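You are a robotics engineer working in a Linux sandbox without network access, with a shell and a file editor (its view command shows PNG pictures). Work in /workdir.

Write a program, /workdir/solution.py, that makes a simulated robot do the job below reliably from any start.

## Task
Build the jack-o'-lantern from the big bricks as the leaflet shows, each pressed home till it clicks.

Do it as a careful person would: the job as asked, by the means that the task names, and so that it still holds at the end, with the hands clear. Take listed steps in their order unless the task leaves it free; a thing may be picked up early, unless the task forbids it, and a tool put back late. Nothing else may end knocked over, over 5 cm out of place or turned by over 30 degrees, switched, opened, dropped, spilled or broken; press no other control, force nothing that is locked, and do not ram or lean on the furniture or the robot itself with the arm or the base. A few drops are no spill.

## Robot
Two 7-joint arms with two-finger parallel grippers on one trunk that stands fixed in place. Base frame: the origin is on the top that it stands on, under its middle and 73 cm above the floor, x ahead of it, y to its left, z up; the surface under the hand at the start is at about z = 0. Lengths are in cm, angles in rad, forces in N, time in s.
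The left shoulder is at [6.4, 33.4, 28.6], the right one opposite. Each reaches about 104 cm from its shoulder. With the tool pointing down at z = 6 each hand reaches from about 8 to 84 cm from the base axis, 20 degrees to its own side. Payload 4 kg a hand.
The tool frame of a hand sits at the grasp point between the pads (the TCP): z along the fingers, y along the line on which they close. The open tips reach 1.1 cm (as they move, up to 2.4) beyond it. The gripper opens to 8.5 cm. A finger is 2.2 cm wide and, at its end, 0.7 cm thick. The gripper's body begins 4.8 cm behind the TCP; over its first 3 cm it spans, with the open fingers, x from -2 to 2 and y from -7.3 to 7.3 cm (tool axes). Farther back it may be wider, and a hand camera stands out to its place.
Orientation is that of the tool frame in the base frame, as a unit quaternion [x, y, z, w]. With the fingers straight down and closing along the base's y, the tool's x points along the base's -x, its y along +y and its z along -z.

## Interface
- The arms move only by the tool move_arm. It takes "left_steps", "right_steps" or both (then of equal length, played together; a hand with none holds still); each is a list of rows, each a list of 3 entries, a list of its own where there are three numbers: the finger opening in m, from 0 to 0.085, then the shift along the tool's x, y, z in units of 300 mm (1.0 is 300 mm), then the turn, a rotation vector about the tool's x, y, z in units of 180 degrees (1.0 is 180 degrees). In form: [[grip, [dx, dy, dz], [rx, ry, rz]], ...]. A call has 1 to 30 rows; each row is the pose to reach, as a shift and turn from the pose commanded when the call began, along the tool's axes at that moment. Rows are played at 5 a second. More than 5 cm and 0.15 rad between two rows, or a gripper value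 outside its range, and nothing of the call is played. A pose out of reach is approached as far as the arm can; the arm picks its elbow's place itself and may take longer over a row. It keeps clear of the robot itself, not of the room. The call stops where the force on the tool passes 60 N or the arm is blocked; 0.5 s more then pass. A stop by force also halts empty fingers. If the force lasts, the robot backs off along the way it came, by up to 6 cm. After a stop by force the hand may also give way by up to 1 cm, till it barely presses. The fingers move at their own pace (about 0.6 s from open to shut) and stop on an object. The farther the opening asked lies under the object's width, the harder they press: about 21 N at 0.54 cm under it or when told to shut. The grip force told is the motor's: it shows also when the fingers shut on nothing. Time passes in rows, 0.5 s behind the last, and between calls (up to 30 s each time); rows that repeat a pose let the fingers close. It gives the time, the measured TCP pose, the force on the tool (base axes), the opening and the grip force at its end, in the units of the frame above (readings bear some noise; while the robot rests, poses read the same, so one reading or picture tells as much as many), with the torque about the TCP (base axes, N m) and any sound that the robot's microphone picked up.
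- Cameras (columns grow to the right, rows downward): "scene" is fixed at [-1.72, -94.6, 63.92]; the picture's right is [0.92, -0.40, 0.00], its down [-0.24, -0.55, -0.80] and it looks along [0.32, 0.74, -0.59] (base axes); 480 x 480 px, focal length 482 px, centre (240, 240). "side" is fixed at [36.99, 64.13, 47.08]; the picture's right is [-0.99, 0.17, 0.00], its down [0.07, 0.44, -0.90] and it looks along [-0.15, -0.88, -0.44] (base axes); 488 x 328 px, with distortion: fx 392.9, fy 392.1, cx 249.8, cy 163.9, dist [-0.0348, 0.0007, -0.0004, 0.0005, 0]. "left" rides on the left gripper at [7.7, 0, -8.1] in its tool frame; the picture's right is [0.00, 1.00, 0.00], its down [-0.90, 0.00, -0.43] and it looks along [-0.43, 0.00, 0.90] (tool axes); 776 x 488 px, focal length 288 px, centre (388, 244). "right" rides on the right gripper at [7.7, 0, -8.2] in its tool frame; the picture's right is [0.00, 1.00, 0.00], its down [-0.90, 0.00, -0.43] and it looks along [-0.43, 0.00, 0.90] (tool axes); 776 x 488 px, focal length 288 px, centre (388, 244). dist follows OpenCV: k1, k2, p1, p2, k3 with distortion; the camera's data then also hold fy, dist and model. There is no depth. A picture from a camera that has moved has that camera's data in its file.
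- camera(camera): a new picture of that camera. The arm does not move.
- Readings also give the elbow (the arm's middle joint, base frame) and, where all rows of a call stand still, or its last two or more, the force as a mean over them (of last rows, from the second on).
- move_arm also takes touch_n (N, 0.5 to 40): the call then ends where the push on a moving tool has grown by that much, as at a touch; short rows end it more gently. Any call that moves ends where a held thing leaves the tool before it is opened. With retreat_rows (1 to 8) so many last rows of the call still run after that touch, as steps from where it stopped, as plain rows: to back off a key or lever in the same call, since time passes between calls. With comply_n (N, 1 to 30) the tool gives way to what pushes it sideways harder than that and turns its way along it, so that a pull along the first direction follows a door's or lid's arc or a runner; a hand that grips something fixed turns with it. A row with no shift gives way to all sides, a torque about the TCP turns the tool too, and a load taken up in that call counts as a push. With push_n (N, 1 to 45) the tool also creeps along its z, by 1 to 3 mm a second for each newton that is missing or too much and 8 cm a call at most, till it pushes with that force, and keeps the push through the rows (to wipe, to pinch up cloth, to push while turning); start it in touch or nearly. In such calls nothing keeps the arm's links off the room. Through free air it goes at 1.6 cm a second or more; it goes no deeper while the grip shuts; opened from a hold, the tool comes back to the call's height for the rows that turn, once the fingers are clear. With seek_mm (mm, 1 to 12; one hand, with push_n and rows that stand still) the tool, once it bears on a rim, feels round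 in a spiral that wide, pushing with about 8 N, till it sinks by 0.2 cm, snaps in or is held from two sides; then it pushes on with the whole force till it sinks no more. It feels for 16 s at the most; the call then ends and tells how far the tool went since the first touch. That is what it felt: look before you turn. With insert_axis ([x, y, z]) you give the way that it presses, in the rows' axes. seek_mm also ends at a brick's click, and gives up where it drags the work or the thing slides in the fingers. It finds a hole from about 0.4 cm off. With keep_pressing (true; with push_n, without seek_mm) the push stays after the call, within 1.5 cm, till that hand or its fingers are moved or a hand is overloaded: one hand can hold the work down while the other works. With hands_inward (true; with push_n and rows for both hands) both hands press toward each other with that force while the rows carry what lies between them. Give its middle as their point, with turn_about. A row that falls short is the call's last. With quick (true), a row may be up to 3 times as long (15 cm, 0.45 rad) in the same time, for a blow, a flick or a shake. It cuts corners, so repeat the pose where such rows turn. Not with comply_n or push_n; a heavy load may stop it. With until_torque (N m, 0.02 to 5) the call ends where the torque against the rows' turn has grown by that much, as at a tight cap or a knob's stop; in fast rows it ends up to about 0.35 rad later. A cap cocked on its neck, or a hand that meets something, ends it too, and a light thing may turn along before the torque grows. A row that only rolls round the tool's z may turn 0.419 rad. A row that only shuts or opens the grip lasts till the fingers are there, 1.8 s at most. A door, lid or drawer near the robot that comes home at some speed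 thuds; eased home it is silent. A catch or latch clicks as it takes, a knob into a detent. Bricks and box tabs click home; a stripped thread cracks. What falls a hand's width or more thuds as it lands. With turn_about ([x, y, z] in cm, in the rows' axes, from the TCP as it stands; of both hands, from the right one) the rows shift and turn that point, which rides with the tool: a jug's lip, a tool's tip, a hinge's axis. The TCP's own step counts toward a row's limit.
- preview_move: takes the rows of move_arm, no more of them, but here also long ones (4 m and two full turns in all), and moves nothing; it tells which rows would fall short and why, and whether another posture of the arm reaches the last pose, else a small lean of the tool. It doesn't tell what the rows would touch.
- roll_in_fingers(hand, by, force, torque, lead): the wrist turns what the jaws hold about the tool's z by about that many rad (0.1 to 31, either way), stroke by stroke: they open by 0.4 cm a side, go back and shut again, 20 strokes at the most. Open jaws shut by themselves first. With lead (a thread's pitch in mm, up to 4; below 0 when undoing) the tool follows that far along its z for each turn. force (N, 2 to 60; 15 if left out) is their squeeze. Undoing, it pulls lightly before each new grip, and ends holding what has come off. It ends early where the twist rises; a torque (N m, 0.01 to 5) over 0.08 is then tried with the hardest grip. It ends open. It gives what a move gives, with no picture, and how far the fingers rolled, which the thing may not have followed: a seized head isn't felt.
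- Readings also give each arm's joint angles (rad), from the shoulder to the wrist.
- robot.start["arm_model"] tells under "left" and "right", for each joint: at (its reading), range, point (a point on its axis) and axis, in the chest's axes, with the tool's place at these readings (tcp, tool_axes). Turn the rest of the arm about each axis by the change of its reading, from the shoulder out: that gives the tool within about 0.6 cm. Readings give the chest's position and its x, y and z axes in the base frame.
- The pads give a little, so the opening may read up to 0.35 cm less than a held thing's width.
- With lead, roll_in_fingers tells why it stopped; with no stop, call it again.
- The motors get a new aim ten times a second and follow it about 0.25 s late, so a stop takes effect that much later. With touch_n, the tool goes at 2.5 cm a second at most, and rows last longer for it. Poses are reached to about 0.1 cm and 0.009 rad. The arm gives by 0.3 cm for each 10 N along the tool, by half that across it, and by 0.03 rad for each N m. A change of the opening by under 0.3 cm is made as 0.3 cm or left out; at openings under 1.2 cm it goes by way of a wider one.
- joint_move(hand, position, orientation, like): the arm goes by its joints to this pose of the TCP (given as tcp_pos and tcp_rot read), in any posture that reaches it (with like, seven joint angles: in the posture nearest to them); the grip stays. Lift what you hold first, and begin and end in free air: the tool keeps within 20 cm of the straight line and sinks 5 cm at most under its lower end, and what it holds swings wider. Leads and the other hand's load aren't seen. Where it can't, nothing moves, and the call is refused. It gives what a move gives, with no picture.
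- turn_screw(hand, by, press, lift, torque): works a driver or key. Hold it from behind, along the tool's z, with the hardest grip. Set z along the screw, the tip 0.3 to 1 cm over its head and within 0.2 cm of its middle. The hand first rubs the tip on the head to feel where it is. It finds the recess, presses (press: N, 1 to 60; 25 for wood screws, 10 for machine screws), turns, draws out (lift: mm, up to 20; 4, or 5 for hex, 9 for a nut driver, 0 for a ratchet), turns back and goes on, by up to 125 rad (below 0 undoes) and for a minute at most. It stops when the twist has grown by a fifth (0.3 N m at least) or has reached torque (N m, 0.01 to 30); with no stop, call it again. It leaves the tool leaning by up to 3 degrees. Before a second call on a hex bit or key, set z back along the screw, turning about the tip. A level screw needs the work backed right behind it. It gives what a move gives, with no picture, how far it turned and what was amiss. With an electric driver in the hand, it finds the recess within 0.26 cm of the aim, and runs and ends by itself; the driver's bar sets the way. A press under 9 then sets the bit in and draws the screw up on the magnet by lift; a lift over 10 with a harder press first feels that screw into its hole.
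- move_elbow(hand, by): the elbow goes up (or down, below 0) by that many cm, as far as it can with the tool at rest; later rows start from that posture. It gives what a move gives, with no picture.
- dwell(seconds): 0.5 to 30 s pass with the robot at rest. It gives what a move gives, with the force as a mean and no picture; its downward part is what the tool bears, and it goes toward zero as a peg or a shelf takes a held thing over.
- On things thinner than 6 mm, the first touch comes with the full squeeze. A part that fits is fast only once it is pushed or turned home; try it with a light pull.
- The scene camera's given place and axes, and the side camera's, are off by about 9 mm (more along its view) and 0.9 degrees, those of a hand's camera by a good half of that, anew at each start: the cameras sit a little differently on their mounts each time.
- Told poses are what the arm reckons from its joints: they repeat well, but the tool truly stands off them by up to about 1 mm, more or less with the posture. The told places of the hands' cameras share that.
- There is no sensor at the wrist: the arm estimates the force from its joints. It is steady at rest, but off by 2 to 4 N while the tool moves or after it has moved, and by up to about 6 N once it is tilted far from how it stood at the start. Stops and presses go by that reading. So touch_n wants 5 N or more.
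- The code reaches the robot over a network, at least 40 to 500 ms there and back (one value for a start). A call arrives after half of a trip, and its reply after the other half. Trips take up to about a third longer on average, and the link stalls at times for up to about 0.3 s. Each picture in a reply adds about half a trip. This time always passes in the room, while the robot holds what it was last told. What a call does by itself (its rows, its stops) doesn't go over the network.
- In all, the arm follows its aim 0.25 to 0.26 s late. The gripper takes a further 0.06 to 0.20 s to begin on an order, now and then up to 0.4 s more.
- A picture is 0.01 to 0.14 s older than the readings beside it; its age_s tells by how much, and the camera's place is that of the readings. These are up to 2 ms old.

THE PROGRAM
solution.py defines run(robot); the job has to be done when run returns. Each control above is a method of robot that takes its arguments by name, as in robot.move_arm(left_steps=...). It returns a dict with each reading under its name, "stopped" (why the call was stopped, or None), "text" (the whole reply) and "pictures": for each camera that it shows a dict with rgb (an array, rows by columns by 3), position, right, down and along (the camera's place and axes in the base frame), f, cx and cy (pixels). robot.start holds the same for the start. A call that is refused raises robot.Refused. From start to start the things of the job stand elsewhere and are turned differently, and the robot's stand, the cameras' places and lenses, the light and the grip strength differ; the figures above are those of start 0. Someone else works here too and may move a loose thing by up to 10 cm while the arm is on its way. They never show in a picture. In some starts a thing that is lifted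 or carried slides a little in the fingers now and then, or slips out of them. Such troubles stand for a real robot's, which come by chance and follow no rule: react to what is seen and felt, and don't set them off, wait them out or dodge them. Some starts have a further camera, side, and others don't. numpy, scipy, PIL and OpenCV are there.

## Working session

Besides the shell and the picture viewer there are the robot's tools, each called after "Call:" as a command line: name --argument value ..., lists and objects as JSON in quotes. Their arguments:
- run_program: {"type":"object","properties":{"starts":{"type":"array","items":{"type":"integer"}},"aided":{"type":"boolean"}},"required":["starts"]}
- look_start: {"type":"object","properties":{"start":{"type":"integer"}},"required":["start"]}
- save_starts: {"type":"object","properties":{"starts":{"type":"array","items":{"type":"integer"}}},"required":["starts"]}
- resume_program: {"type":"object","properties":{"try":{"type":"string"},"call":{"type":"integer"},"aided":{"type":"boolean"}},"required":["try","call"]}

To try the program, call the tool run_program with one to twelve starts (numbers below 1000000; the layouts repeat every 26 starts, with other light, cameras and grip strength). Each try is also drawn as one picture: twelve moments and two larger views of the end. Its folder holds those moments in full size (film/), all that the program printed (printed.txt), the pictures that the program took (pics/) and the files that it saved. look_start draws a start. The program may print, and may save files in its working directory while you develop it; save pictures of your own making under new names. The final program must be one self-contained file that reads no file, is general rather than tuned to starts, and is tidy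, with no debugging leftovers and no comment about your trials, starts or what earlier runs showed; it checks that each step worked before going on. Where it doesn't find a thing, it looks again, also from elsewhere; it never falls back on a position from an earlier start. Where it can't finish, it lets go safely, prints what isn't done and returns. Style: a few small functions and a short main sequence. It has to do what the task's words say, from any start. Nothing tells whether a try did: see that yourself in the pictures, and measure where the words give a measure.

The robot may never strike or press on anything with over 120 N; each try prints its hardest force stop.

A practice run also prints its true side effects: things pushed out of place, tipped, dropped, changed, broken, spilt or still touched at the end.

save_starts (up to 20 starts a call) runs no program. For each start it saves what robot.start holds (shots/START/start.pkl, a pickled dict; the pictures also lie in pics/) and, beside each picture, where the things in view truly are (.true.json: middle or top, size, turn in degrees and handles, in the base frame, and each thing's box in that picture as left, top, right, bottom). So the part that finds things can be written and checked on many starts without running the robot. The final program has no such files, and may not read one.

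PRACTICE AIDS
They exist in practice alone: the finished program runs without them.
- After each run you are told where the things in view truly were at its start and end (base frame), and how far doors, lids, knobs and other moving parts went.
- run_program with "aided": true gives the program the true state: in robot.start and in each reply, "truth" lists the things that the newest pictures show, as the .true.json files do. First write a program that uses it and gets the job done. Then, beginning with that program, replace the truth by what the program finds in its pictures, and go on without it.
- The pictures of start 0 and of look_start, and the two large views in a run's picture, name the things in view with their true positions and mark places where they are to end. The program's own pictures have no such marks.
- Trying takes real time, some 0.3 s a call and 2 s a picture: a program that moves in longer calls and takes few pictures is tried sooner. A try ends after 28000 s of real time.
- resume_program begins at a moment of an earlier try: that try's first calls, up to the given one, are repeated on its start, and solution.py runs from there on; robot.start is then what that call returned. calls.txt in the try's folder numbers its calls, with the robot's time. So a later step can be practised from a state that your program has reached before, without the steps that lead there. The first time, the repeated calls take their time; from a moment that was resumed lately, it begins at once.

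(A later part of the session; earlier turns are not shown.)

Call:
run_program --starts '[1100,1105,1106,1108,1112,1114,1116]'

```text
start 1100: the program ran to its end; ended at 1122 s after 540 calls; force stops 0; side effects: none; picture: runs/044_start1100/film.png
truly, at the start (base frame, cm): green base plate middle [27.2, -14.3, 1.4], turned 2.0 degrees; orange two-by-three brick middle [39.7, -42.6, 2.1], turned 10.0 degrees; orange two-by-three brick middle [27.4, -27.6, 2.1], turned -69.0 degrees; orange two-by-two brick middle [36.0, -28.8, 2.1], turned 164.0 degrees; black two-by-four brick middle [39.6, 7.3, 2.1], turned 136.0 degrees; orange two-by-two brick middle [42.6, -6.8, 2.1], turned 58.0 degrees; orange two-by-three brick middle [29.6, 5.8, 2.1], turned 64.0 degrees; yellow two-by-two brick middle [38.4, -14.7, 2.1], turned -93.0 degrees; orange two-by-three brick middle [20.4, -28.2, 2.1], turned 66.0 degrees; orange one-by-two brick middle [24.4, 12.2, 2.1], turned 44.0 degrees; black two-by-two brick middle [38.0, 25.4, 2.1], turned -137.0 degrees; orange two-by-two brick middle [26.3, -34.8, 2.1], turned -47.0 degrees; black two-by-two brick middle [27.0, 35.9, 2.1], turned 22.0 degrees; orange one-by-two brick middle [16.6, 26.5, 0.8], turned -84.0 degrees; orange two-by-two sloped brick middle [36.9, 41.5, 2.1], turned -7.0 degrees; orange two-by-four brick middle [48.2, 33.4, 2.1], turned -64.0 degrees
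truly, at the end (base frame, cm): green base plate middle [27.3, -14.5, 1.4], turned 2.0 degrees; orange two-by-three brick middle [31.3, -14.4, 6.6], turned 2.0 degrees; orange two-by-three brick middle [29.7, -14.4, 2.7], turned 2.0 degrees; orange two-by-two brick middle [32.1, -14.4, 4.6], turned -178.0 degrees; black two-by-four brick middle [27.3, -14.5, 4.6], turned -178.0 degrees; orange two-by-two brick middle [22.5, -14.6, 4.6], turned -88.0 degrees; orange two-by-three brick middle [24.9, -14.6, 2.7], turned 2.0 degrees; yellow two-by-two brick middle [27.3, -14.5, 6.6], turned -88.0 degrees; orange two-by-three brick middle [23.3, -14.6, 6.6], turned -178.0 degrees; orange one-by-two brick middle [21.7, -14.7, 8.5], turned -88.0 degrees; black two-by-two brick middle [24.1, -14.6, 8.5], turned -179.0 degrees; orange two-by-two brick middle [27.3, -14.5, 8.5], turned -88.0 degrees; black two-by-two brick middle [30.5, -14.4, 8.5], turned 2.0 degrees; orange one-by-two brick middle [32.9, -14.4, 8.5], turned -88.0 degrees; orange two-by-two sloped brick middle [22.5, -14.7, 10.4], turned -178.0 degrees; orange two-by-four brick middle [27.3, -14.5, 10.4], turned 2.0 degrees
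Looking again, as a finger touched something.
Done: all parts are pressed home on their seats.

start 1105: the program ran to its end; ended at 175 s after 70 calls; force stops 0; side effects: none; picture: runs/044_start1105/film.png
truly, at the start (base frame, cm): green base plate middle [24.2, -1.5, 1.4], turned 102.0 degrees; orange two-by-three brick middle [27.0, -39.9, 2.1], turned 113.0 degrees; orange two-by-three brick middle [35.1, -37.0, 2.1], turned -139.0 degrees; orange two-by-two brick middle [29.5, -25.6, 2.1], turned -175.0 degrees; black two-by-four brick middle [41.9, 12.0, 2.1], turned 140.0 degrees; orange two-by-two brick middle [38.6, -1.6, 2.1], turned 81.0 degrees; orange two-by-three brick middle [14.5, 26.1, 2.1], turned 65.0 degrees; yellow two-by-two brick middle [40.5, 4.8, 2.1], turned 40.0 degrees; orange two-by-three brick middle [16.5, -25.3, 2.1], turned -127.0 degrees; orange one-by-two brick middle [12.0, 43.4, 1.7], turned 10.0 degrees; black two-by-two brick middle [14.9, 37.4, 2.1], turned -35.0 degrees; orange two-by-two brick middle [35.8, -30.4, 2.1], turned -87.0 degrees; black two-by-two brick middle [18.6, 15.8, 2.1], turned -57.0 degrees; orange one-by-two brick middle [10.7, 12.6, 0.8], turned -73.0 degrees; orange two-by-two sloped brick middle [29.4, 36.9, 2.1], turned -170.0 degrees; orange two-by-four brick middle [36.1, 43.2, 2.1], turned -62.0 degrees
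truly, at the end (base frame, cm): green base plate middle [24.2, -1.5, 1.4], turned 102.0 degrees; orange two-by-three brick middle [27.0, -39.9, 2.1], turned 113.0 degrees; orange two-by-three brick middle [35.1, -37.0, 2.1], turned -139.0 degrees; orange two-by-two brick middle [29.5, -25.6, 2.1], turned -175.0 degrees; black two-by-four brick middle [41.9, 12.0, 2.1], turned 140.0 degrees; orange two-by-two brick middle [38.6, -1.6, 2.1], turned 81.0 degrees; orange two-by-three brick middle [14.5, 26.1, 2.1], turned 65.0 degrees; yellow two-by-two brick middle [40.5, 4.8, 2.1], turned 40.0 degrees; orange two-by-three brick middle [16.5, -25.3, 2.1], turned -127.0 degrees; orange one-by-two brick middle [12.0, 43.4, 1.7], turned 10.0 degrees; black two-by-two brick middle [14.9, 37.4, 2.1], turned -35.0 degrees; orange two-by-two brick middle [35.8, -30.4, 2.1], turned -87.0 degrees; black two-by-two brick middle [18.6, 15.8, 2.1], turned -57.0 degrees; orange one-by-two brick middle [10.7, 12.6, 0.8], turned -73.0 degrees; orange two-by-two sloped brick middle [29.4, 36.9, 2.1], turned -170.0 degrees; orange two-by-four brick middle [36.1, 43.2, 2.1], turned -62.0 degrees
Not done, as there is no room to put the brown 2x2 down. Still to be built: orange 2x3, orange 2x3, black 2x4, orange 2x2, orange 2x2, yellow 2x2, orange 2x3, orange 2x3, orange 2x2, black 2x2, black 2x2, orange 2x1, orange 2x1, orange 2x4, orange slope, orange slope, green 2x3 plate, brown 2x2, brown tile.

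start 1106: the program ran to its end; ended at 268 s after 109 calls; force stops 0; side effects: none; picture: runs/044_start1106/film.png
truly, at the start (base frame, cm): green base plate middle [11.8, 16.0, 1.3], turned -88.0 degrees; orange two-by-three brick middle [11.7, -8.9, 1.8], turned 171.0 degrees; orange two-by-three brick middle [40.5, -13.4, 2.1], turned 48.0 degrees; orange two-by-two brick middle [14.1, -1.1, 2.1], turned -54.0 degrees; black two-by-four brick middle [32.2, 8.9, 2.1], turned -173.0 degrees; orange two-by-two brick middle [39.2, 14.9, 2.1], turned 48.0 degrees; orange two-by-three brick middle [17.1, 50.7, 2.1], turned 105.0 degrees; yellow two-by-two brick middle [41.1, 23.5, 2.1], turned -139.0 degrees; orange two-by-three brick middle [33.3, -12.7, 2.1], turned -34.0 degrees; orange one-by-two brick middle [15.5, 41.1, 2.1], turned -23.0 degrees; black two-by-two brick middle [19.1, 36.3, 2.1], turned 35.0 degrees; orange two-by-two brick middle [20.3, -9.6, 2.1], turned -24.0 degrees; black two-by-two brick middle [28.8, 67.3, 2.1], turned 23.0 degrees; orange one-by-two brick middle [19.0, 64.7, 2.1], turned -68.0 degrees; orange two-by-two sloped brick middle [16.7, 30.1, 2.1], turned 27.0 degrees; orange two-by-four brick middle [42.2, 45.7, 2.1], turned -103.0 degrees
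truly, at the end (base frame, cm): green base plate middle [11.8, 16.0, 1.3], turned -88.0 degrees; orange two-by-three brick middle [11.7, -8.9, 1.8], turned 171.0 degrees; orange two-by-three brick middle [40.5, -13.4, 2.1], turned 48.0 degrees; orange two-by-two brick middle [14.1, -1.1, 2.1], turned -54.0 degrees; black two-by-four brick middle [32.2, 8.9, 2.1], turned -173.0 degrees; orange two-by-two brick middle [39.2, 14.9, 2.1], turned 48.0 degrees; orange two-by-three brick middle [17.1, 50.7, 2.1], turned 105.0 degrees; yellow two-by-two brick middle [41.1, 23.5, 2.1], turned -139.0 degrees; orange two-by-three brick middle [33.3, -12.7, 2.1], turned -34.0 degrees; orange one-by-two brick middle [15.5, 41.1, 2.1], turned -23.0 degrees; black two-by-two brick middle [19.1, 36.3, 2.1], turned 35.0 degrees; orange two-by-two brick middle [20.3, -9.6, 2.1], turned -24.0 degrees; black two-by-two brick middle [28.8, 67.3, 2.1], turned 23.0 degrees; orange one-by-two brick middle [19.0, 64.7, 2.1], turned -68.0 degrees; orange two-by-two sloped brick middle [16.7, 30.1, 2.1], turned 27.0 degrees; orange two-by-four brick middle [42.2, 45.7, 2.1], turned -103.0 degrees
Looking again, as the left hand did not get through: out of reach.
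Looking again, as the left hand did not get through: out of reach.
Looking again, as the left hand did not get through: out of reach.
Looking again, as the left hand did not get through: out of reach.
Looking again, as the left hand did not get through: out of reach.
Looking again, as the left hand did not get through: out of reach.
Looking again, as the left hand did not get through: out of reach.
Looking again, as the robot refused a call: it found no way there; nothing moved.
Not done, as the robot refused a call: it found no way there; nothing moved. Still to be built: orange 2x3, orange 2x3, black 2x4, orange 2x2, orange 2x2, yellow 2x2, orange 2x3, orange 2x3, orange 2x2, black 2x2, black 2x2, orange 2x1, orange 2x1, orange 2x4, orange slope, orange slope, green 2x3 plate, brown 2x2, brown tile.

start 1108: the program ran to its end; ended at 1336 s after 663 calls; force stops 0; side effects: none; picture: runs/044_start1108/film.png
truly, at the start (base frame, cm): green base plate middle [22.7, -22.0, 1.4], turned 68.0 degrees; orange two-by-three brick middle [19.2, -44.9, 2.1], turned 63.0 degrees; orange two-by-three brick middle [49.3, -48.9, 2.1], turned 156.0 degrees; orange two-by-two brick middle [42.2, -57.0, 2.1], turned -54.0 degrees; black two-by-four brick middle [48.6, -9.0, 2.1], turned -102.0 degrees; orange two-by-two brick middle [43.6, -17.9, 2.1], turned -87.0 degrees; orange two-by-three brick middle [19.9, -2.1, 2.1], turned -71.0 degrees; yellow two-by-two brick middle [47.8, -41.9, 2.1], turned 17.0 degrees; orange two-by-three brick middle [32.8, -47.4, 2.1], turned 75.0 degrees; orange one-by-two brick middle [15.3, 6.1, 0.8], turned 81.0 degrees; black two-by-two brick middle [27.6, -8.5, 2.1], turned 175.0 degrees; orange two-by-two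 brick middle [33.7, -65.1, 2.1], turned 5.0 degrees; black two-by-two brick middle [36.8, -32.8, 2.1], turned -125.0 degrees; orange one-by-two brick middle [27.8, 10.8, 2.1], turned 120.0 degrees; orange two-by-two sloped brick middle [38.0, 10.6, 2.1], turned 72.0 degrees; orange two-by-four brick middle [35.5, -2.8, 2.1], turned -148.0 degrees
truly, at the end (base frame, cm): green base plate middle [27.1, -23.5, 1.4], turned -4.0 degrees; orange two-by-three brick middle [24.7, -23.4, 2.7], turned -4.0 degrees; orange two-by-three brick middle [31.1, -23.8, 6.6], turned -4.0 degrees; orange two-by-two brick middle [22.3, -23.2, 4.7], turned 86.0 degrees; black two-by-four brick middle [27.1, -23.5, 4.6], turned 176.0 degrees; orange two-by-two brick middle [31.9, -23.8, 4.6], turned 176.0 degrees; orange two-by-three brick middle [29.5, -23.7, 2.7], turned 176.0 degrees; yellow two-by-two brick middle [27.1, -23.5, 6.6], turned -4.0 degrees; orange two-by-three brick middle [23.1, -23.3, 6.6], turned -4.0 degrees; orange one-by-two brick middle [21.5, -23.2, 8.5], turned 86.0 degrees; black two-by-two brick middle [30.3, -23.7, 8.5], turned 86.0 degrees; orange two-by-two brick middle [27.1, -23.5, 8.5], turned 176.0 degrees; black two-by-two brick middle [23.9, -23.3, 8.5], turned 86.0 degrees; orange one-by-two brick middle [32.7, -23.9, 8.5], turned 86.0 degrees; orange two-by-two sloped brick middle [31.9, -23.9, 10.4], turned -4.0 degrees; orange two-by-four brick middle [27.1, -23.6, 10.4], turned 176.0 degrees
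Looking again, as the left hand did not get through: stopped in row 4 (left hand): the held thing left the tool.
Looking again, as the structure is not where it was.
Looking again, as the right hand did not get through: stopped in row 13 (right hand): the held thing left the tool.
Done: all parts are pressed home on their seats.

start 1112: the program ran to its end; ended at 220 s after 82 calls; force stops 0; side effects: none; picture: runs/044_start1112/film.png
truly, at the start (base frame, cm): green base plate middle [15.7, -16.7, 1.2], turned -104.0 degrees; orange two-by-three brick middle [30.0, 2.3, 2.1], turned 80.0 degrees; orange two-by-three brick middle [38.2, -40.7, 2.1], turned 1.0 degrees; orange two-by-two brick middle [31.5, -41.7, 2.1], turned -22.0 degrees; black two-by-four brick middle [43.0, 16.0, 2.1], turned 80.0 degrees; orange two-by-two brick middle [46.3, -9.0, 2.1], turned 162.0 degrees; orange two-by-three brick middle [32.7, 12.4, 2.1], turned -151.0 degrees; yellow two-by-two brick middle [39.9, 7.3, 2.1], turned -59.0 degrees; orange two-by-three brick middle [29.5, -29.0, 2.1], turned -72.0 degrees; orange one-by-two brick middle [20.7, 12.5, 2.1], turned 122.0 degrees; black two-by-two brick middle [22.5, 5.9, 2.1], turned -61.0 degrees; orange two-by-two brick middle [32.2, -7.7, 2.1], turned -127.0 degrees; black two-by-two brick middle [20.8, 40.6, 2.1], turned 153.0 degrees; orange one-by-two brick middle [39.1, 25.1, 2.1], turned 157.0 degrees; orange two-by-two sloped brick middle [29.1, 35.0, 2.1], turned -87.0 degrees; orange two-by-four brick middle [46.3, 29.8, 2.1], turned -2.0 degrees
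truly, at the end (base frame, cm): green base plate middle [9.6, -16.1, 0.5], turned -101.0 degrees; orange two-by-three brick middle [30.0, 2.3, 2.1], turned 80.0 degrees; orange two-by-three brick middle [38.2, -40.7, 2.1], turned 1.0 degrees; orange two-by-two brick middle [31.5, -41.7, 2.1], turned -22.0 degrees; black two-by-four brick middle [43.0, 16.0, 2.1], turned 80.0 degrees; orange two-by-two brick middle [46.3, -9.0, 2.1], turned 162.0 degrees; orange two-by-three brick middle [32.7, 12.4, 2.1], turned -151.0 degrees; yellow two-by-two brick middle [39.9, 7.3, 2.1], turned -59.0 degrees; orange two-by-three brick middle [29.5, -29.0, 2.1], turned -72.0 degrees; orange one-by-two brick middle [20.7, 12.5, 2.1], turned 122.0 degrees; black two-by-two brick middle [22.5, 5.9, 2.1], turned -61.0 degrees; orange two-by-two brick middle [36.2, -4.4, 2.1], turned -120.0 degrees; black two-by-two brick middle [20.8, 40.6, 2.1], turned 153.0 degrees; orange one-by-two brick middle [39.1, 25.1, 2.1], turned 157.0 degrees; orange two-by-two sloped brick middle [29.1, 35.0, 2.1], turned -87.0 degrees; orange two-by-four brick middle [46.3, 29.8, 2.1], turned -2.0 degrees
Looking again, as the fingertips missed the base plate.
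Not done, as the base plate is out of reach. Still to be built: orange 2x3, orange 2x3, black 2x4, orange 2x2, orange 2x2, yellow 2x2, orange 2x3, orange 2x3, orange 2x2, black 2x2, black 2x2, orange 2x1, orange 2x1, orange 2x4, orange slope, orange slope, green 2x3 plate, brown 2x2, brown tile.

start 1114: the program ran to its end; ended at 823 s after 346 calls; force stops 0; side effects: none; picture: runs/044_start1114/film.png
truly, at the start (base frame, cm): green base plate middle [29.4, -4.4, 1.4], turned -89.0 degrees; orange two-by-three brick middle [43.4, -38.0, 2.1], turned -95.0 degrees; orange two-by-three brick middle [17.2, -32.0, 2.1], turned -118.0 degrees; orange two-by-two brick middle [38.2, -37.7, 2.1], turned 56.0 degrees; black two-by-four brick middle [41.2, 2.1, 2.1], turned -25.0 degrees; orange two-by-two brick middle [46.7, -21.6, 2.1], turned 21.0 degrees; orange two-by-three brick middle [46.4, 19.9, 2.1], turned -161.0 degrees; yellow two-by-two brick middle [47.1, -15.8, 2.1], turned -126.0 degrees; orange two-by-three brick middle [30.8, -41.1, 2.1], turned 157.0 degrees; orange one-by-two brick middle [14.9, 38.6, 0.8], turned -120.0 degrees; black two-by-two brick middle [27.9, 10.7, 2.1], turned 178.0 degrees; orange two-by-two brick middle [23.2, -42.1, 2.1], turned 119.0 degrees; black two-by-two brick middle [36.4, 40.3, 2.1], turned 60.0 degrees; orange one-by-two brick middle [21.0, 41.5, 2.1], turned 81.0 degrees; orange two-by-two sloped brick middle [17.1, 31.9, 2.1], turned -52.0 degrees; orange two-by-four brick middle [17.7, 7.4, 2.1], turned -155.0 degrees
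truly, at the end (base frame, cm): green base plate middle [29.6, -4.7, 1.4], turned -89.0 degrees; orange two-by-three brick middle [43.4, -38.0, 2.1], turned -95.0 degrees; orange two-by-three brick middle [17.2, -32.0, 2.1], turned -118.0 degrees; orange two-by-two brick middle [42.8, 2.6, 2.1], turned 150.0 degrees; black two-by-four brick middle [29.6, -4.7, 4.6], turned -89.0 degrees; orange two-by-two brick middle [46.7, -21.6, 2.1], turned 21.0 degrees; orange two-by-three brick middle [29.6, -3.9, 2.7], turned 91.0 degrees; yellow two-by-two brick middle [47.1, -15.8, 2.1], turned -126.0 degrees; orange two-by-three brick middle [29.7, -8.7, 2.7], turned -89.0 degrees; orange one-by-two brick middle [14.9, 38.6, 0.8], turned -120.0 degrees; black two-by-two brick middle [27.9, 10.7, 2.1], turned 178.0 degrees; orange two-by-two brick middle [23.2, -42.1, 2.1], turned 119.0 degrees; black two-by-two brick middle [36.4, 40.3, 2.1], turned 60.0 degrees; orange one-by-two brick middle [21.0, 41.5, 2.1], turned 81.0 degrees; orange two-by-two sloped brick middle [17.1, 31.9, 2.1], turned -52.0 degrees; orange two-by-four brick middle [17.7, 7.4, 2.1], turned -155.0 degrees
Looking again, as the black 2x4 is no longer where it was.
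Looking again, as the green 2x3 plate is no longer where it was.
Looking again, as the orange 2x2 met no studs.
Looking again, as the orange 2x2 met no studs.
Looking again, as the orange 2x2 met no studs.
Looking again, as the right hand did not get through: stopped in row 8 (right hand): the held thing left the tool.
Looking again, as the orange 2x2 met no studs.
Looking again, as the left hand did not get through: stopped in row 15 (left hand): the held thing left the tool.
Looking again, as the orange 2x2 met no studs.
Looking again, as the orange 2x2 met no studs.
Not done, as the orange 2x2 met no studs. Still to be built: orange 2x2, orange 2x2, yellow 2x2, orange 2x3, orange 2x3, orange 2x2, black 2x2, black 2x2, orange 2x1, orange 2x1, orange 2x4, orange slope, orange slope, green 2x3 plate, brown 2x2, brown tile.

start 1116: the program ran to its end; ended at 1182 s after 570 calls; force stops 0; side effects: none; picture: runs/044_start1116/film.png
truly, at the start (base frame, cm): green base plate middle [26.0, -25.7, 1.4], turned 163.0 degrees; orange two-by-three brick middle [28.6, -69.9, 2.1], turned 62.0 degrees; orange two-by-three brick middle [33.1, -51.9, 2.1], turned -125.0 degrees; orange two-by-two brick middle [11.7, -56.5, 1.8], turned 131.0 degrees; black two-by-four brick middle [39.1, -25.9, 2.1], turned -90.0 degrees; orange two-by-two brick middle [32.8, -37.3, 2.1], turned 20.0 degrees; orange two-by-three brick middle [27.4, -4.7, 2.1], turned 168.0 degrees; yellow two-by-two brick middle [41.4, -40.6, 2.1], turned 143.0 degrees; orange two-by-three brick middle [40.1, -60.1, 2.1], turned 94.0 degrees; orange one-by-two brick middle [15.9, -2.9, 2.1], turned -39.0 degrees; black two-by-two brick middle [13.7, -12.6, 2.1], turned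 -85.0 degrees; orange two-by-two brick middle [25.9, -61.9, 2.1], turned -64.0 degrees; black two-by-two brick middle [37.3, 3.0, 2.1], turned -37.0 degrees; orange one-by-two brick middle [15.7, 16.1, 2.1], turned 89.0 degrees; orange two-by-two sloped brick middle [21.8, 3.2, 2.1], turned 89.0 degrees; orange two-by-four brick middle [42.1, 10.1, 2.1], turned 44.0 degrees
truly, at the end (base frame, cm): green base plate middle [26.0, -26.8, 1.4], turned 164.0 degrees; orange two-by-three brick middle [29.8, -27.9, 6.6], turned -16.0 degrees; orange two-by-three brick middle [28.3, -27.4, 2.7], turned -16.0 degrees; orange two-by-two brick middle [26.0, -26.8, 8.5], turned -106.0 degrees; black two-by-four brick middle [26.0, -26.8, 4.6], turned -16.0 degrees; orange two-by-two brick middle [21.4, -25.4, 4.6], turned 74.0 degrees; orange two-by-three brick middle [23.7, -26.1, 2.7], turned 164.0 degrees; yellow two-by-two brick middle [26.0, -26.8, 6.6], turned -16.0 degrees; orange two-by-three brick middle [22.1, -25.6, 6.6], turned 164.0 degrees; orange one-by-two brick middle [20.6, -25.2, 8.5], turned 74.0 degrees; black two-by-two brick middle [22.9, -25.9, 8.5], turned 74.0 degrees; orange two-by-two brick middle [30.6, -28.1, 4.6], turned 164.0 degrees; black two-by-two brick middle [29.1, -27.7, 8.5], turned -16.0 degrees; orange one-by-two brick middle [31.4, -28.3, 8.5], turned 74.0 degrees; orange two-by-two sloped brick middle [21.4, -25.4, 10.4], turned 164.0 degrees; orange two-by-four brick middle [26.0, -26.8, 10.4], turned -16.0 degrees
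Looking again, as the right hand did not get through: stopped in row 14 (right hand): the held thing left the tool.
Looking again, as the left hand did not get through: stopped in row 10 (left hand): the held thing left the tool.
Done: all parts are pressed home on their seats.
```

```bash
cd /workdir; pr(){ awk -F'[][]' -v a=$2 -v b=$3 '$2>=a && $2<=b' runs/044_start$1/log.txt | grep -v '] found' | cut -c1-${4:-220}; echo; }; pr 1105 0 70 150; pr 1112 0 90 170; pr 1114 0 125 130; pr 1106 0 110 330
```

```text
[40] mount [-0.13  0.26  0.1   0.69  0.52  0.  ] 6 rms 0.28 level 1.3
[40] mount [-0.13  0.26  0.07  0.66  0.46  0.21] 6 rms 0.23 level 0.7
[55] mount [-0.09  0.29 -0.53  0.31 -0.35 -0.29] 6 rms 0.23 level -0.5
[55] mount [-0.09  0.28 -0.54  0.29 -0.35 -0.3 ] 6 rms 0.23 level -0.4
[55] site [24.2 -1.4  1. ] -79 0.2
[57] take brown 2x2 [11.7  3.4  1.4] left move tilt 30 lean 20 cost 0.9
[62]   hold [  0.09   0.1   -0.27  -0.12 -10.91   0.11] 0.93 27 3.17

[40] mount [-0.46  0.05 -0.12 -0.44 -0.   -0.24] 6 rms 0.19 level 0.3
[40] mount [-0.46  0.05 -0.12 -0.44  0.   -0.23] 6 rms 0.19 level 0.3
[55] mount [ 0.02 -0.12  0.13  0.13  0.16 -0.1 ] 6 rms 0.2 level -0.3
[55] mount [ 0.02 -0.12  0.13  0.13  0.17 -0.1 ] 6 rms 0.2 level -0.3
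[55] site [ 15.7 -16.6   0.6] -104 5.8
[57] take orange 2x2 [32.1 -7.7  1.9] left move tilt 0 lean 0 cost 0.5
[62]   hold [ 0.02  0.03 -0.17 -0.05 -0.24  0.07] 0.93 84 3.17
[64]   hold [-0.01  0.02  0.   -0.12  0.06 -0.08] 0.95 83 3.17
[65]   set down [36.09 -4.4   0.88] 0
[67] drag [10.  0.  0.] 1 left [ 19.9 -12.8   4.1] tilt 0 cost 1.3
[70] TROUBLE the fingertips missed the base plate [ 19.9 -12.8   3.2]
[79]   settle brown 2x2 4 3 -> brown 2x2 240 0.86 38 [18.5 -2.4  1.9] 0
[79] site [  9.5 -16.1  -0.1] -101 0.2

[40] mount [-0.16  0.29 -0.17 -0.46  0.82  0.07] 6 rms 0.39 level 0.3
[40] mount [-0.16  0.28 -0.18 -0.48  0.8   0.15] 6 rms 0.39 level 0.2
[55] mount [-0.3   0.29  0.99  0.53 -0.17 -0.44] 6 rms 0.53 level -1.6
[55] mount [-0.29  0.26  0.98  0.46 -0.22 -0.31] 6 rms 0.54 level -1.5
[55] site [29.2 -4.4  0.9] -89 0.3
[57] take orange 2x3 [46.3 19.8  1.9] left  tilt 0 lean 0 cost 0.3
[62]   hold [ 0.05 -0.02 -0.19  0.13  0.57  0.01] 0.91 105 3.16
[64]   hold [ 0.05 -0.05 -0.02  0.09 -0.35  0.04] 0.91 105 3.16
[64]   site [-0.09  0.03 -0.03 -0.12  0.17 -0.04] 0.97 435
[67]   hold [ 0.04 -0.02  0.03  0.03  0.    0.06] 0.94 107 3.16
[67]   site [ 1.63 -0.01 -0.03 -0.13  0.15 -0.03] 0.96 340
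[68]   down (-0.04, 0.02) [ 0.04  0.01 -0.33  0.05  0.09 -0.15] 3.2 0
[69]   push 11 [ 0.06  0.01 -0.27  0.05  0.09 -0.15] 11.5 0
[70]   sound heard: click
[70]   push 17 [ 0.07 -0.01  0.02  0.05  0.26 -0.14] 17.2 1
[72] BUILT 1
[76] take orange 2x3 [ 30.7 -41.2   1.9] right  tilt 0 lean 0 cost 1.3
[81]   hold [-0.05  0.08 -0.1  -0.13 -0.14  0.23] 0.96 109 3.16
[83]   hold [-0.02 -0.12 -0.05  0.08  0.35  0.27] 0.87 100 3.16
[83]   site [ 0.1   0.11 -0.01 -0.09  0.06  0.2 ] 0.91 452
[86]   hold [-0.03  0.04  0.08 -0.13  0.14  0.01] 0.79 88 3.16
[86]   site [ 0.03  0.04  0.   -0.07  0.27  0.04] 0.92 418
[87]   down (-0.04, 0.02) [ 0.    0.04 -0.33 -0.22 -0.08  0.03] 4.7 1
[88]   push 11 [ 0.01  0.04 -0.28 -0.22 -0.08  0.03] 10.1 1
[89]   sound heard: click
[89]   push 17 [ 0.02  0.03  0.   -0.22 -0.08  0.03] 11.5 2
[91] BUILT 2
[93] TROUBLE the black 2x4 is no longer where it was [41.   2.2  9.3]
[104]   settle black 2x4 5 3 -> black 2x4 294 0.8 94 [42.3 -3.7  1.8] 1
[108] TROUBLE the green 2x3 plate is no longer where it was [28.4  6.2  8.2]
[117]   settle black 2x2 5 3 -> black 2x2 250 0.9 32 [27.8 10.6  1.9] 1
[117]   settle orange 2x4 17 3 -> orange 2x4 388 0.83 75 [17.6  7.3  1.9] 0
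[119] take black 2x4 [42.5 -3.7  1.8] right  tilt 0 lean 0 cost 0.1
[124]   hold [ 0.1   0.01 -0.02 -0.07 -0.16  0.21] 0.78 116 3.16

[39] mount [-0.13  0.06  0.8   0.26  0.49 -0.45] 6 rms 0.36 level 0.9
[39] mount [-0.09  0.01  0.77  0.13  0.32 -0.22] 6 rms 0.34 level 0.4
[54] mount [-0.65  0.27 -0.02 -0.15  0.72 -0.33] 6 rms 0.72 level 1.4
[54] mount [-0.76  0.27 -0.02 -0.16  1.2  -1.13] 6 rms 0.66 level 0.8
[54] site [11.9 16.2  0.8] -87 8.3
[54] drag [8. 0. 0.] 1 right [15.  14.8  4.3] tilt 0 cost 0.8
[56]   short left_joint angles: [2.171, -0.288, -0.11, 2.417, 0.136, 1.166, -2.735] | left hand out of reach, approached as far as the arm can: row 4 (row 4: the arm would meet the robot's body; short by 3.3 cm and 0.035 rad) aim [18.2 62.6 26.8] strain [np.float64(0.5), np.float64(0.6), np.float64(0.9), inf, 0.7, np.float64(0.0
[56] TROUBLE the left hand did not get through: out of reach [ 2.5 22.9 22. ]
[60]   short left_joint angles: [1.641, -0.759, -0.696, 2.227, -0.33, 1.653, -2.719] | left hand out of reach, approached as far as the arm can: row 1 (row 1: the arm would meet the robot's body; short by 4.4 cm and 0.052 rad) aim [20. 68. 28.] strain [np.float64(1.0), inf, 0.7, 0.7, 0.7, np.float64(0.4), inf, inf] tilt 0
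[60] TROUBLE the left hand did not get through: out of reach [-4.5 37.  27.2]
[67]   short left_joint angles: [-0.051, -0.262, -3.051, 2.196, -0.075, 1.108, 3.063] | left hand out of reach, approached as far as the arm can: row 1 (row 1: joint 3, 7 at its end (1 is at the shoulder); short by 0.2 cm and 0.122 rad) aim [-12.8  33.7  18.2] strain [0, 0, 0, np.float64(0.7), inf, np.float64(0.4), 0] tilt 26
[67] TROUBLE the left hand did not get through: out of reach [-12.5  34.7  16.7]
[70] UNWIND [ 0.244 -0.082 -2.737  1.892 -0.066  1.59   3.051] [-14.  34.  30.] [-32.  31.  30.]
[71]   unwound [ 2.99   0.19  -0.106  1.67   0.017  1.281 -0.028] [-32.  31.  30.]
[76]   short left_joint angles: [3.054, 0.262, 0.154, 2.044, -0.162, 1.225, -3.061] | left hand out of reach, approached as far as the arm can: row 1 (row 1: joint 1, 7 at its end (1 is at the shoulder); short by 0.3 cm and 0.122 rad) aim [-18.3  35.3  19.7] strain [np.float64(0.8), inf, np.float64(0.5), 0, 0, 0, 0] tilt 21
[76] TROUBLE the left hand did not get through: out of reach [-17.3  32.   19.6]
[79] UNWIND [ 3.033  0.216  0.148  1.923 -0.145  1.398 -3.074] [-18.  31.  24.] [-31.  24.  30.]
[80]   unwound [ 2.827  0.188 -0.101  1.674  0.021  1.281 -0.031] [-31.  24.  30.]
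[86]   short left_joint angles: [3.016, 0.169, 0.094, 2.129, -0.204, 0.737, -3.07] | left hand out of reach, approached as far as the arm can: row 1 (row 1: joint 1, 7 at its end (1 is at the shoulder); short by 1.2 cm and 0.105 rad) aim [-28.9  35.7  18.5] strain [0, 0, 0, 0, np.float64(0.6), inf, np.float64(0.0)] tilt 7
[86] TROUBLE the left hand did not get through: out of reach [-28.3  29.7  18.6]
[89] UNWIND [ 3.032  0.068  0.145  1.997 -0.187  0.979 -3.074] [-28.  29.  25.] [-31.  24.  30.]
[90]   unwound [ 2.777  0.188 -0.14   1.674  0.028  1.279 -0.038] [-31.  24.  30.]
[95]   short left_joint angles: [3.063, 0.265, 0.124, 2.199, -0.105, 0.552, -3.063] | left hand out of reach, approached as far as the arm can: row 1 (row 1: joint 1, 7 at its end (1 is at the shoulder); short by 0.5 cm and 0.122 rad) aim [-27.1  34.9  12.4] strain [0, np.float64(1.0), np.float64(0.9), 0, 0, 0, 0] tilt 18
[95] TROUBLE the left hand did not get through: out of reach [-28.4  27.5  14. ]
[98] UNWIND [ 3.046  0.155  0.122  2.129 -0.087  0.73  -3.068] [-28.  27.  19.] [-31.  25.  30.]
[99]   unwound [ 2.871  0.185 -0.08   1.676  0.017  1.278 -0.031] [-31.  25.  30.]
[101]   short left_joint angles: [3.049, 0.164, -0.164, 2.033, 0.319, 0.925, -3.051] | left hand out of reach, approached as far as the arm can: row 1 (row 1: joint 1, 7 at its end (1 is at the shoulder); short by 0.5 cm and 0.122 rad) aim [-27.5  28.6  20.3] strain [0, 0, 0, 0, np.float64(0.4), inf, np.float64(0.9)] tilt 17
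[101] TROUBLE the left hand did not get through: out of reach [-28.   27.9  21.6]
[104] UNWIND [ 2.93   0.061 -0.302  1.852  0.265  1.197 -2.974] [-28.  29.  30.] [-32.  36.  30.]
[105] TROUBLE the robot refused a call: it found no way there; nothing moved [-27.6  28.6  30. ]
[108] UNWIND [ 2.911  0.063 -0.349  1.855  0.271  1.204 -3.002] [-27.  29.  30.] [-32.  37.  30.]
```

```bash
cd /workdir; ls; wc -l src/*.py; cat mk.sh final.sh ed.py sm.sh
```

```text
col.py
cropm.py
dbg.py
dv.py
ed.py
exp.py
exp2.py
exp3.py
final.sh
keep
lib_dev.py
mk.sh
mont.py
off.py
ol.py
pics
reg.sh
runs
shots
slip.py
slip2.py
sm.sh
solution.py
src
st.py
start0
stray.py
t1.py
t10.py
t11.py
t12.py
t13.py
t14.py
t15.py
t16.py
t2.py
t20.py
t21.py
t22.py
t23.py
t3.py
t30.py
t31.py
t32.py
t33.py
t34.py
t35.py
t36.py
t4.py
t40.py
t41.py
t42.py
t43.py
t44.py
t5.py
t50.py
t51.py
t52.py
t53.py
t54.py
t55.py
t6.py
t7.py
t8.py
t9.py
tmp
tools_montage.py
tools_truth.py
  189 src/a_shapes.py
  118 src/b_vision.py
  249 src/c_arm.py
  420 src/d_room.py
  249 src/e_plan.py
  451 src/f_job.py
 1676 total
#!/bin/bash
cd /workdir && cat src/[a-f]_*.py dbg.py $1 > solution.py && python -c "import ast;ast.parse(open('solution.py').read())" && wc -l solution.py
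#!/bin/bash
# the clean file: sources without their dev-only lines
cd /workdir && cat src/[a-f]_*.py | grep -v '#dbg$' > ${1:-solution.py} && python -c "import ast;ast.parse(open('${1:-solution.py}').read())" && wc -l ${1:-solution.py}
def sub(p, old, new):
    s=open(p).read(); assert s.count(old)==1,(p,old,s.count(old)); open(p,'w').write(s.replace(old,new))
def between(p,a,b,new):
    s=open(p).read(); i=s.index(a); j=s.index(b,i); open(p,'w').write(s[:i]+new+s[j:])
A,B,C,D,E,F=('/workdir/src/'+n for n in 'a_shapes.py b_vision.py c_arm.py d_room.py e_plan.py f_job.py'.split())
#!/bin/bash
# short view of logs: only the unusual lines
for d in $(ls -d /workdir/runs/$1*); do echo == $(basename $d) built $(grep -c BUILT $d/log.txt) calls $(wc -l < $d/calls.txt) renudges $(grep 'down (' $d/log.txt | grep -vc 'down (-0.04, 0.02)') $(tail -1 $d/printed.txt | cut -c1-100);
grep 'TROUBLE\|HEARD\|\] drag\|short\|search\|settle\|take.* move' $d/log.txt | cut -c1-${2:-130}; done
```

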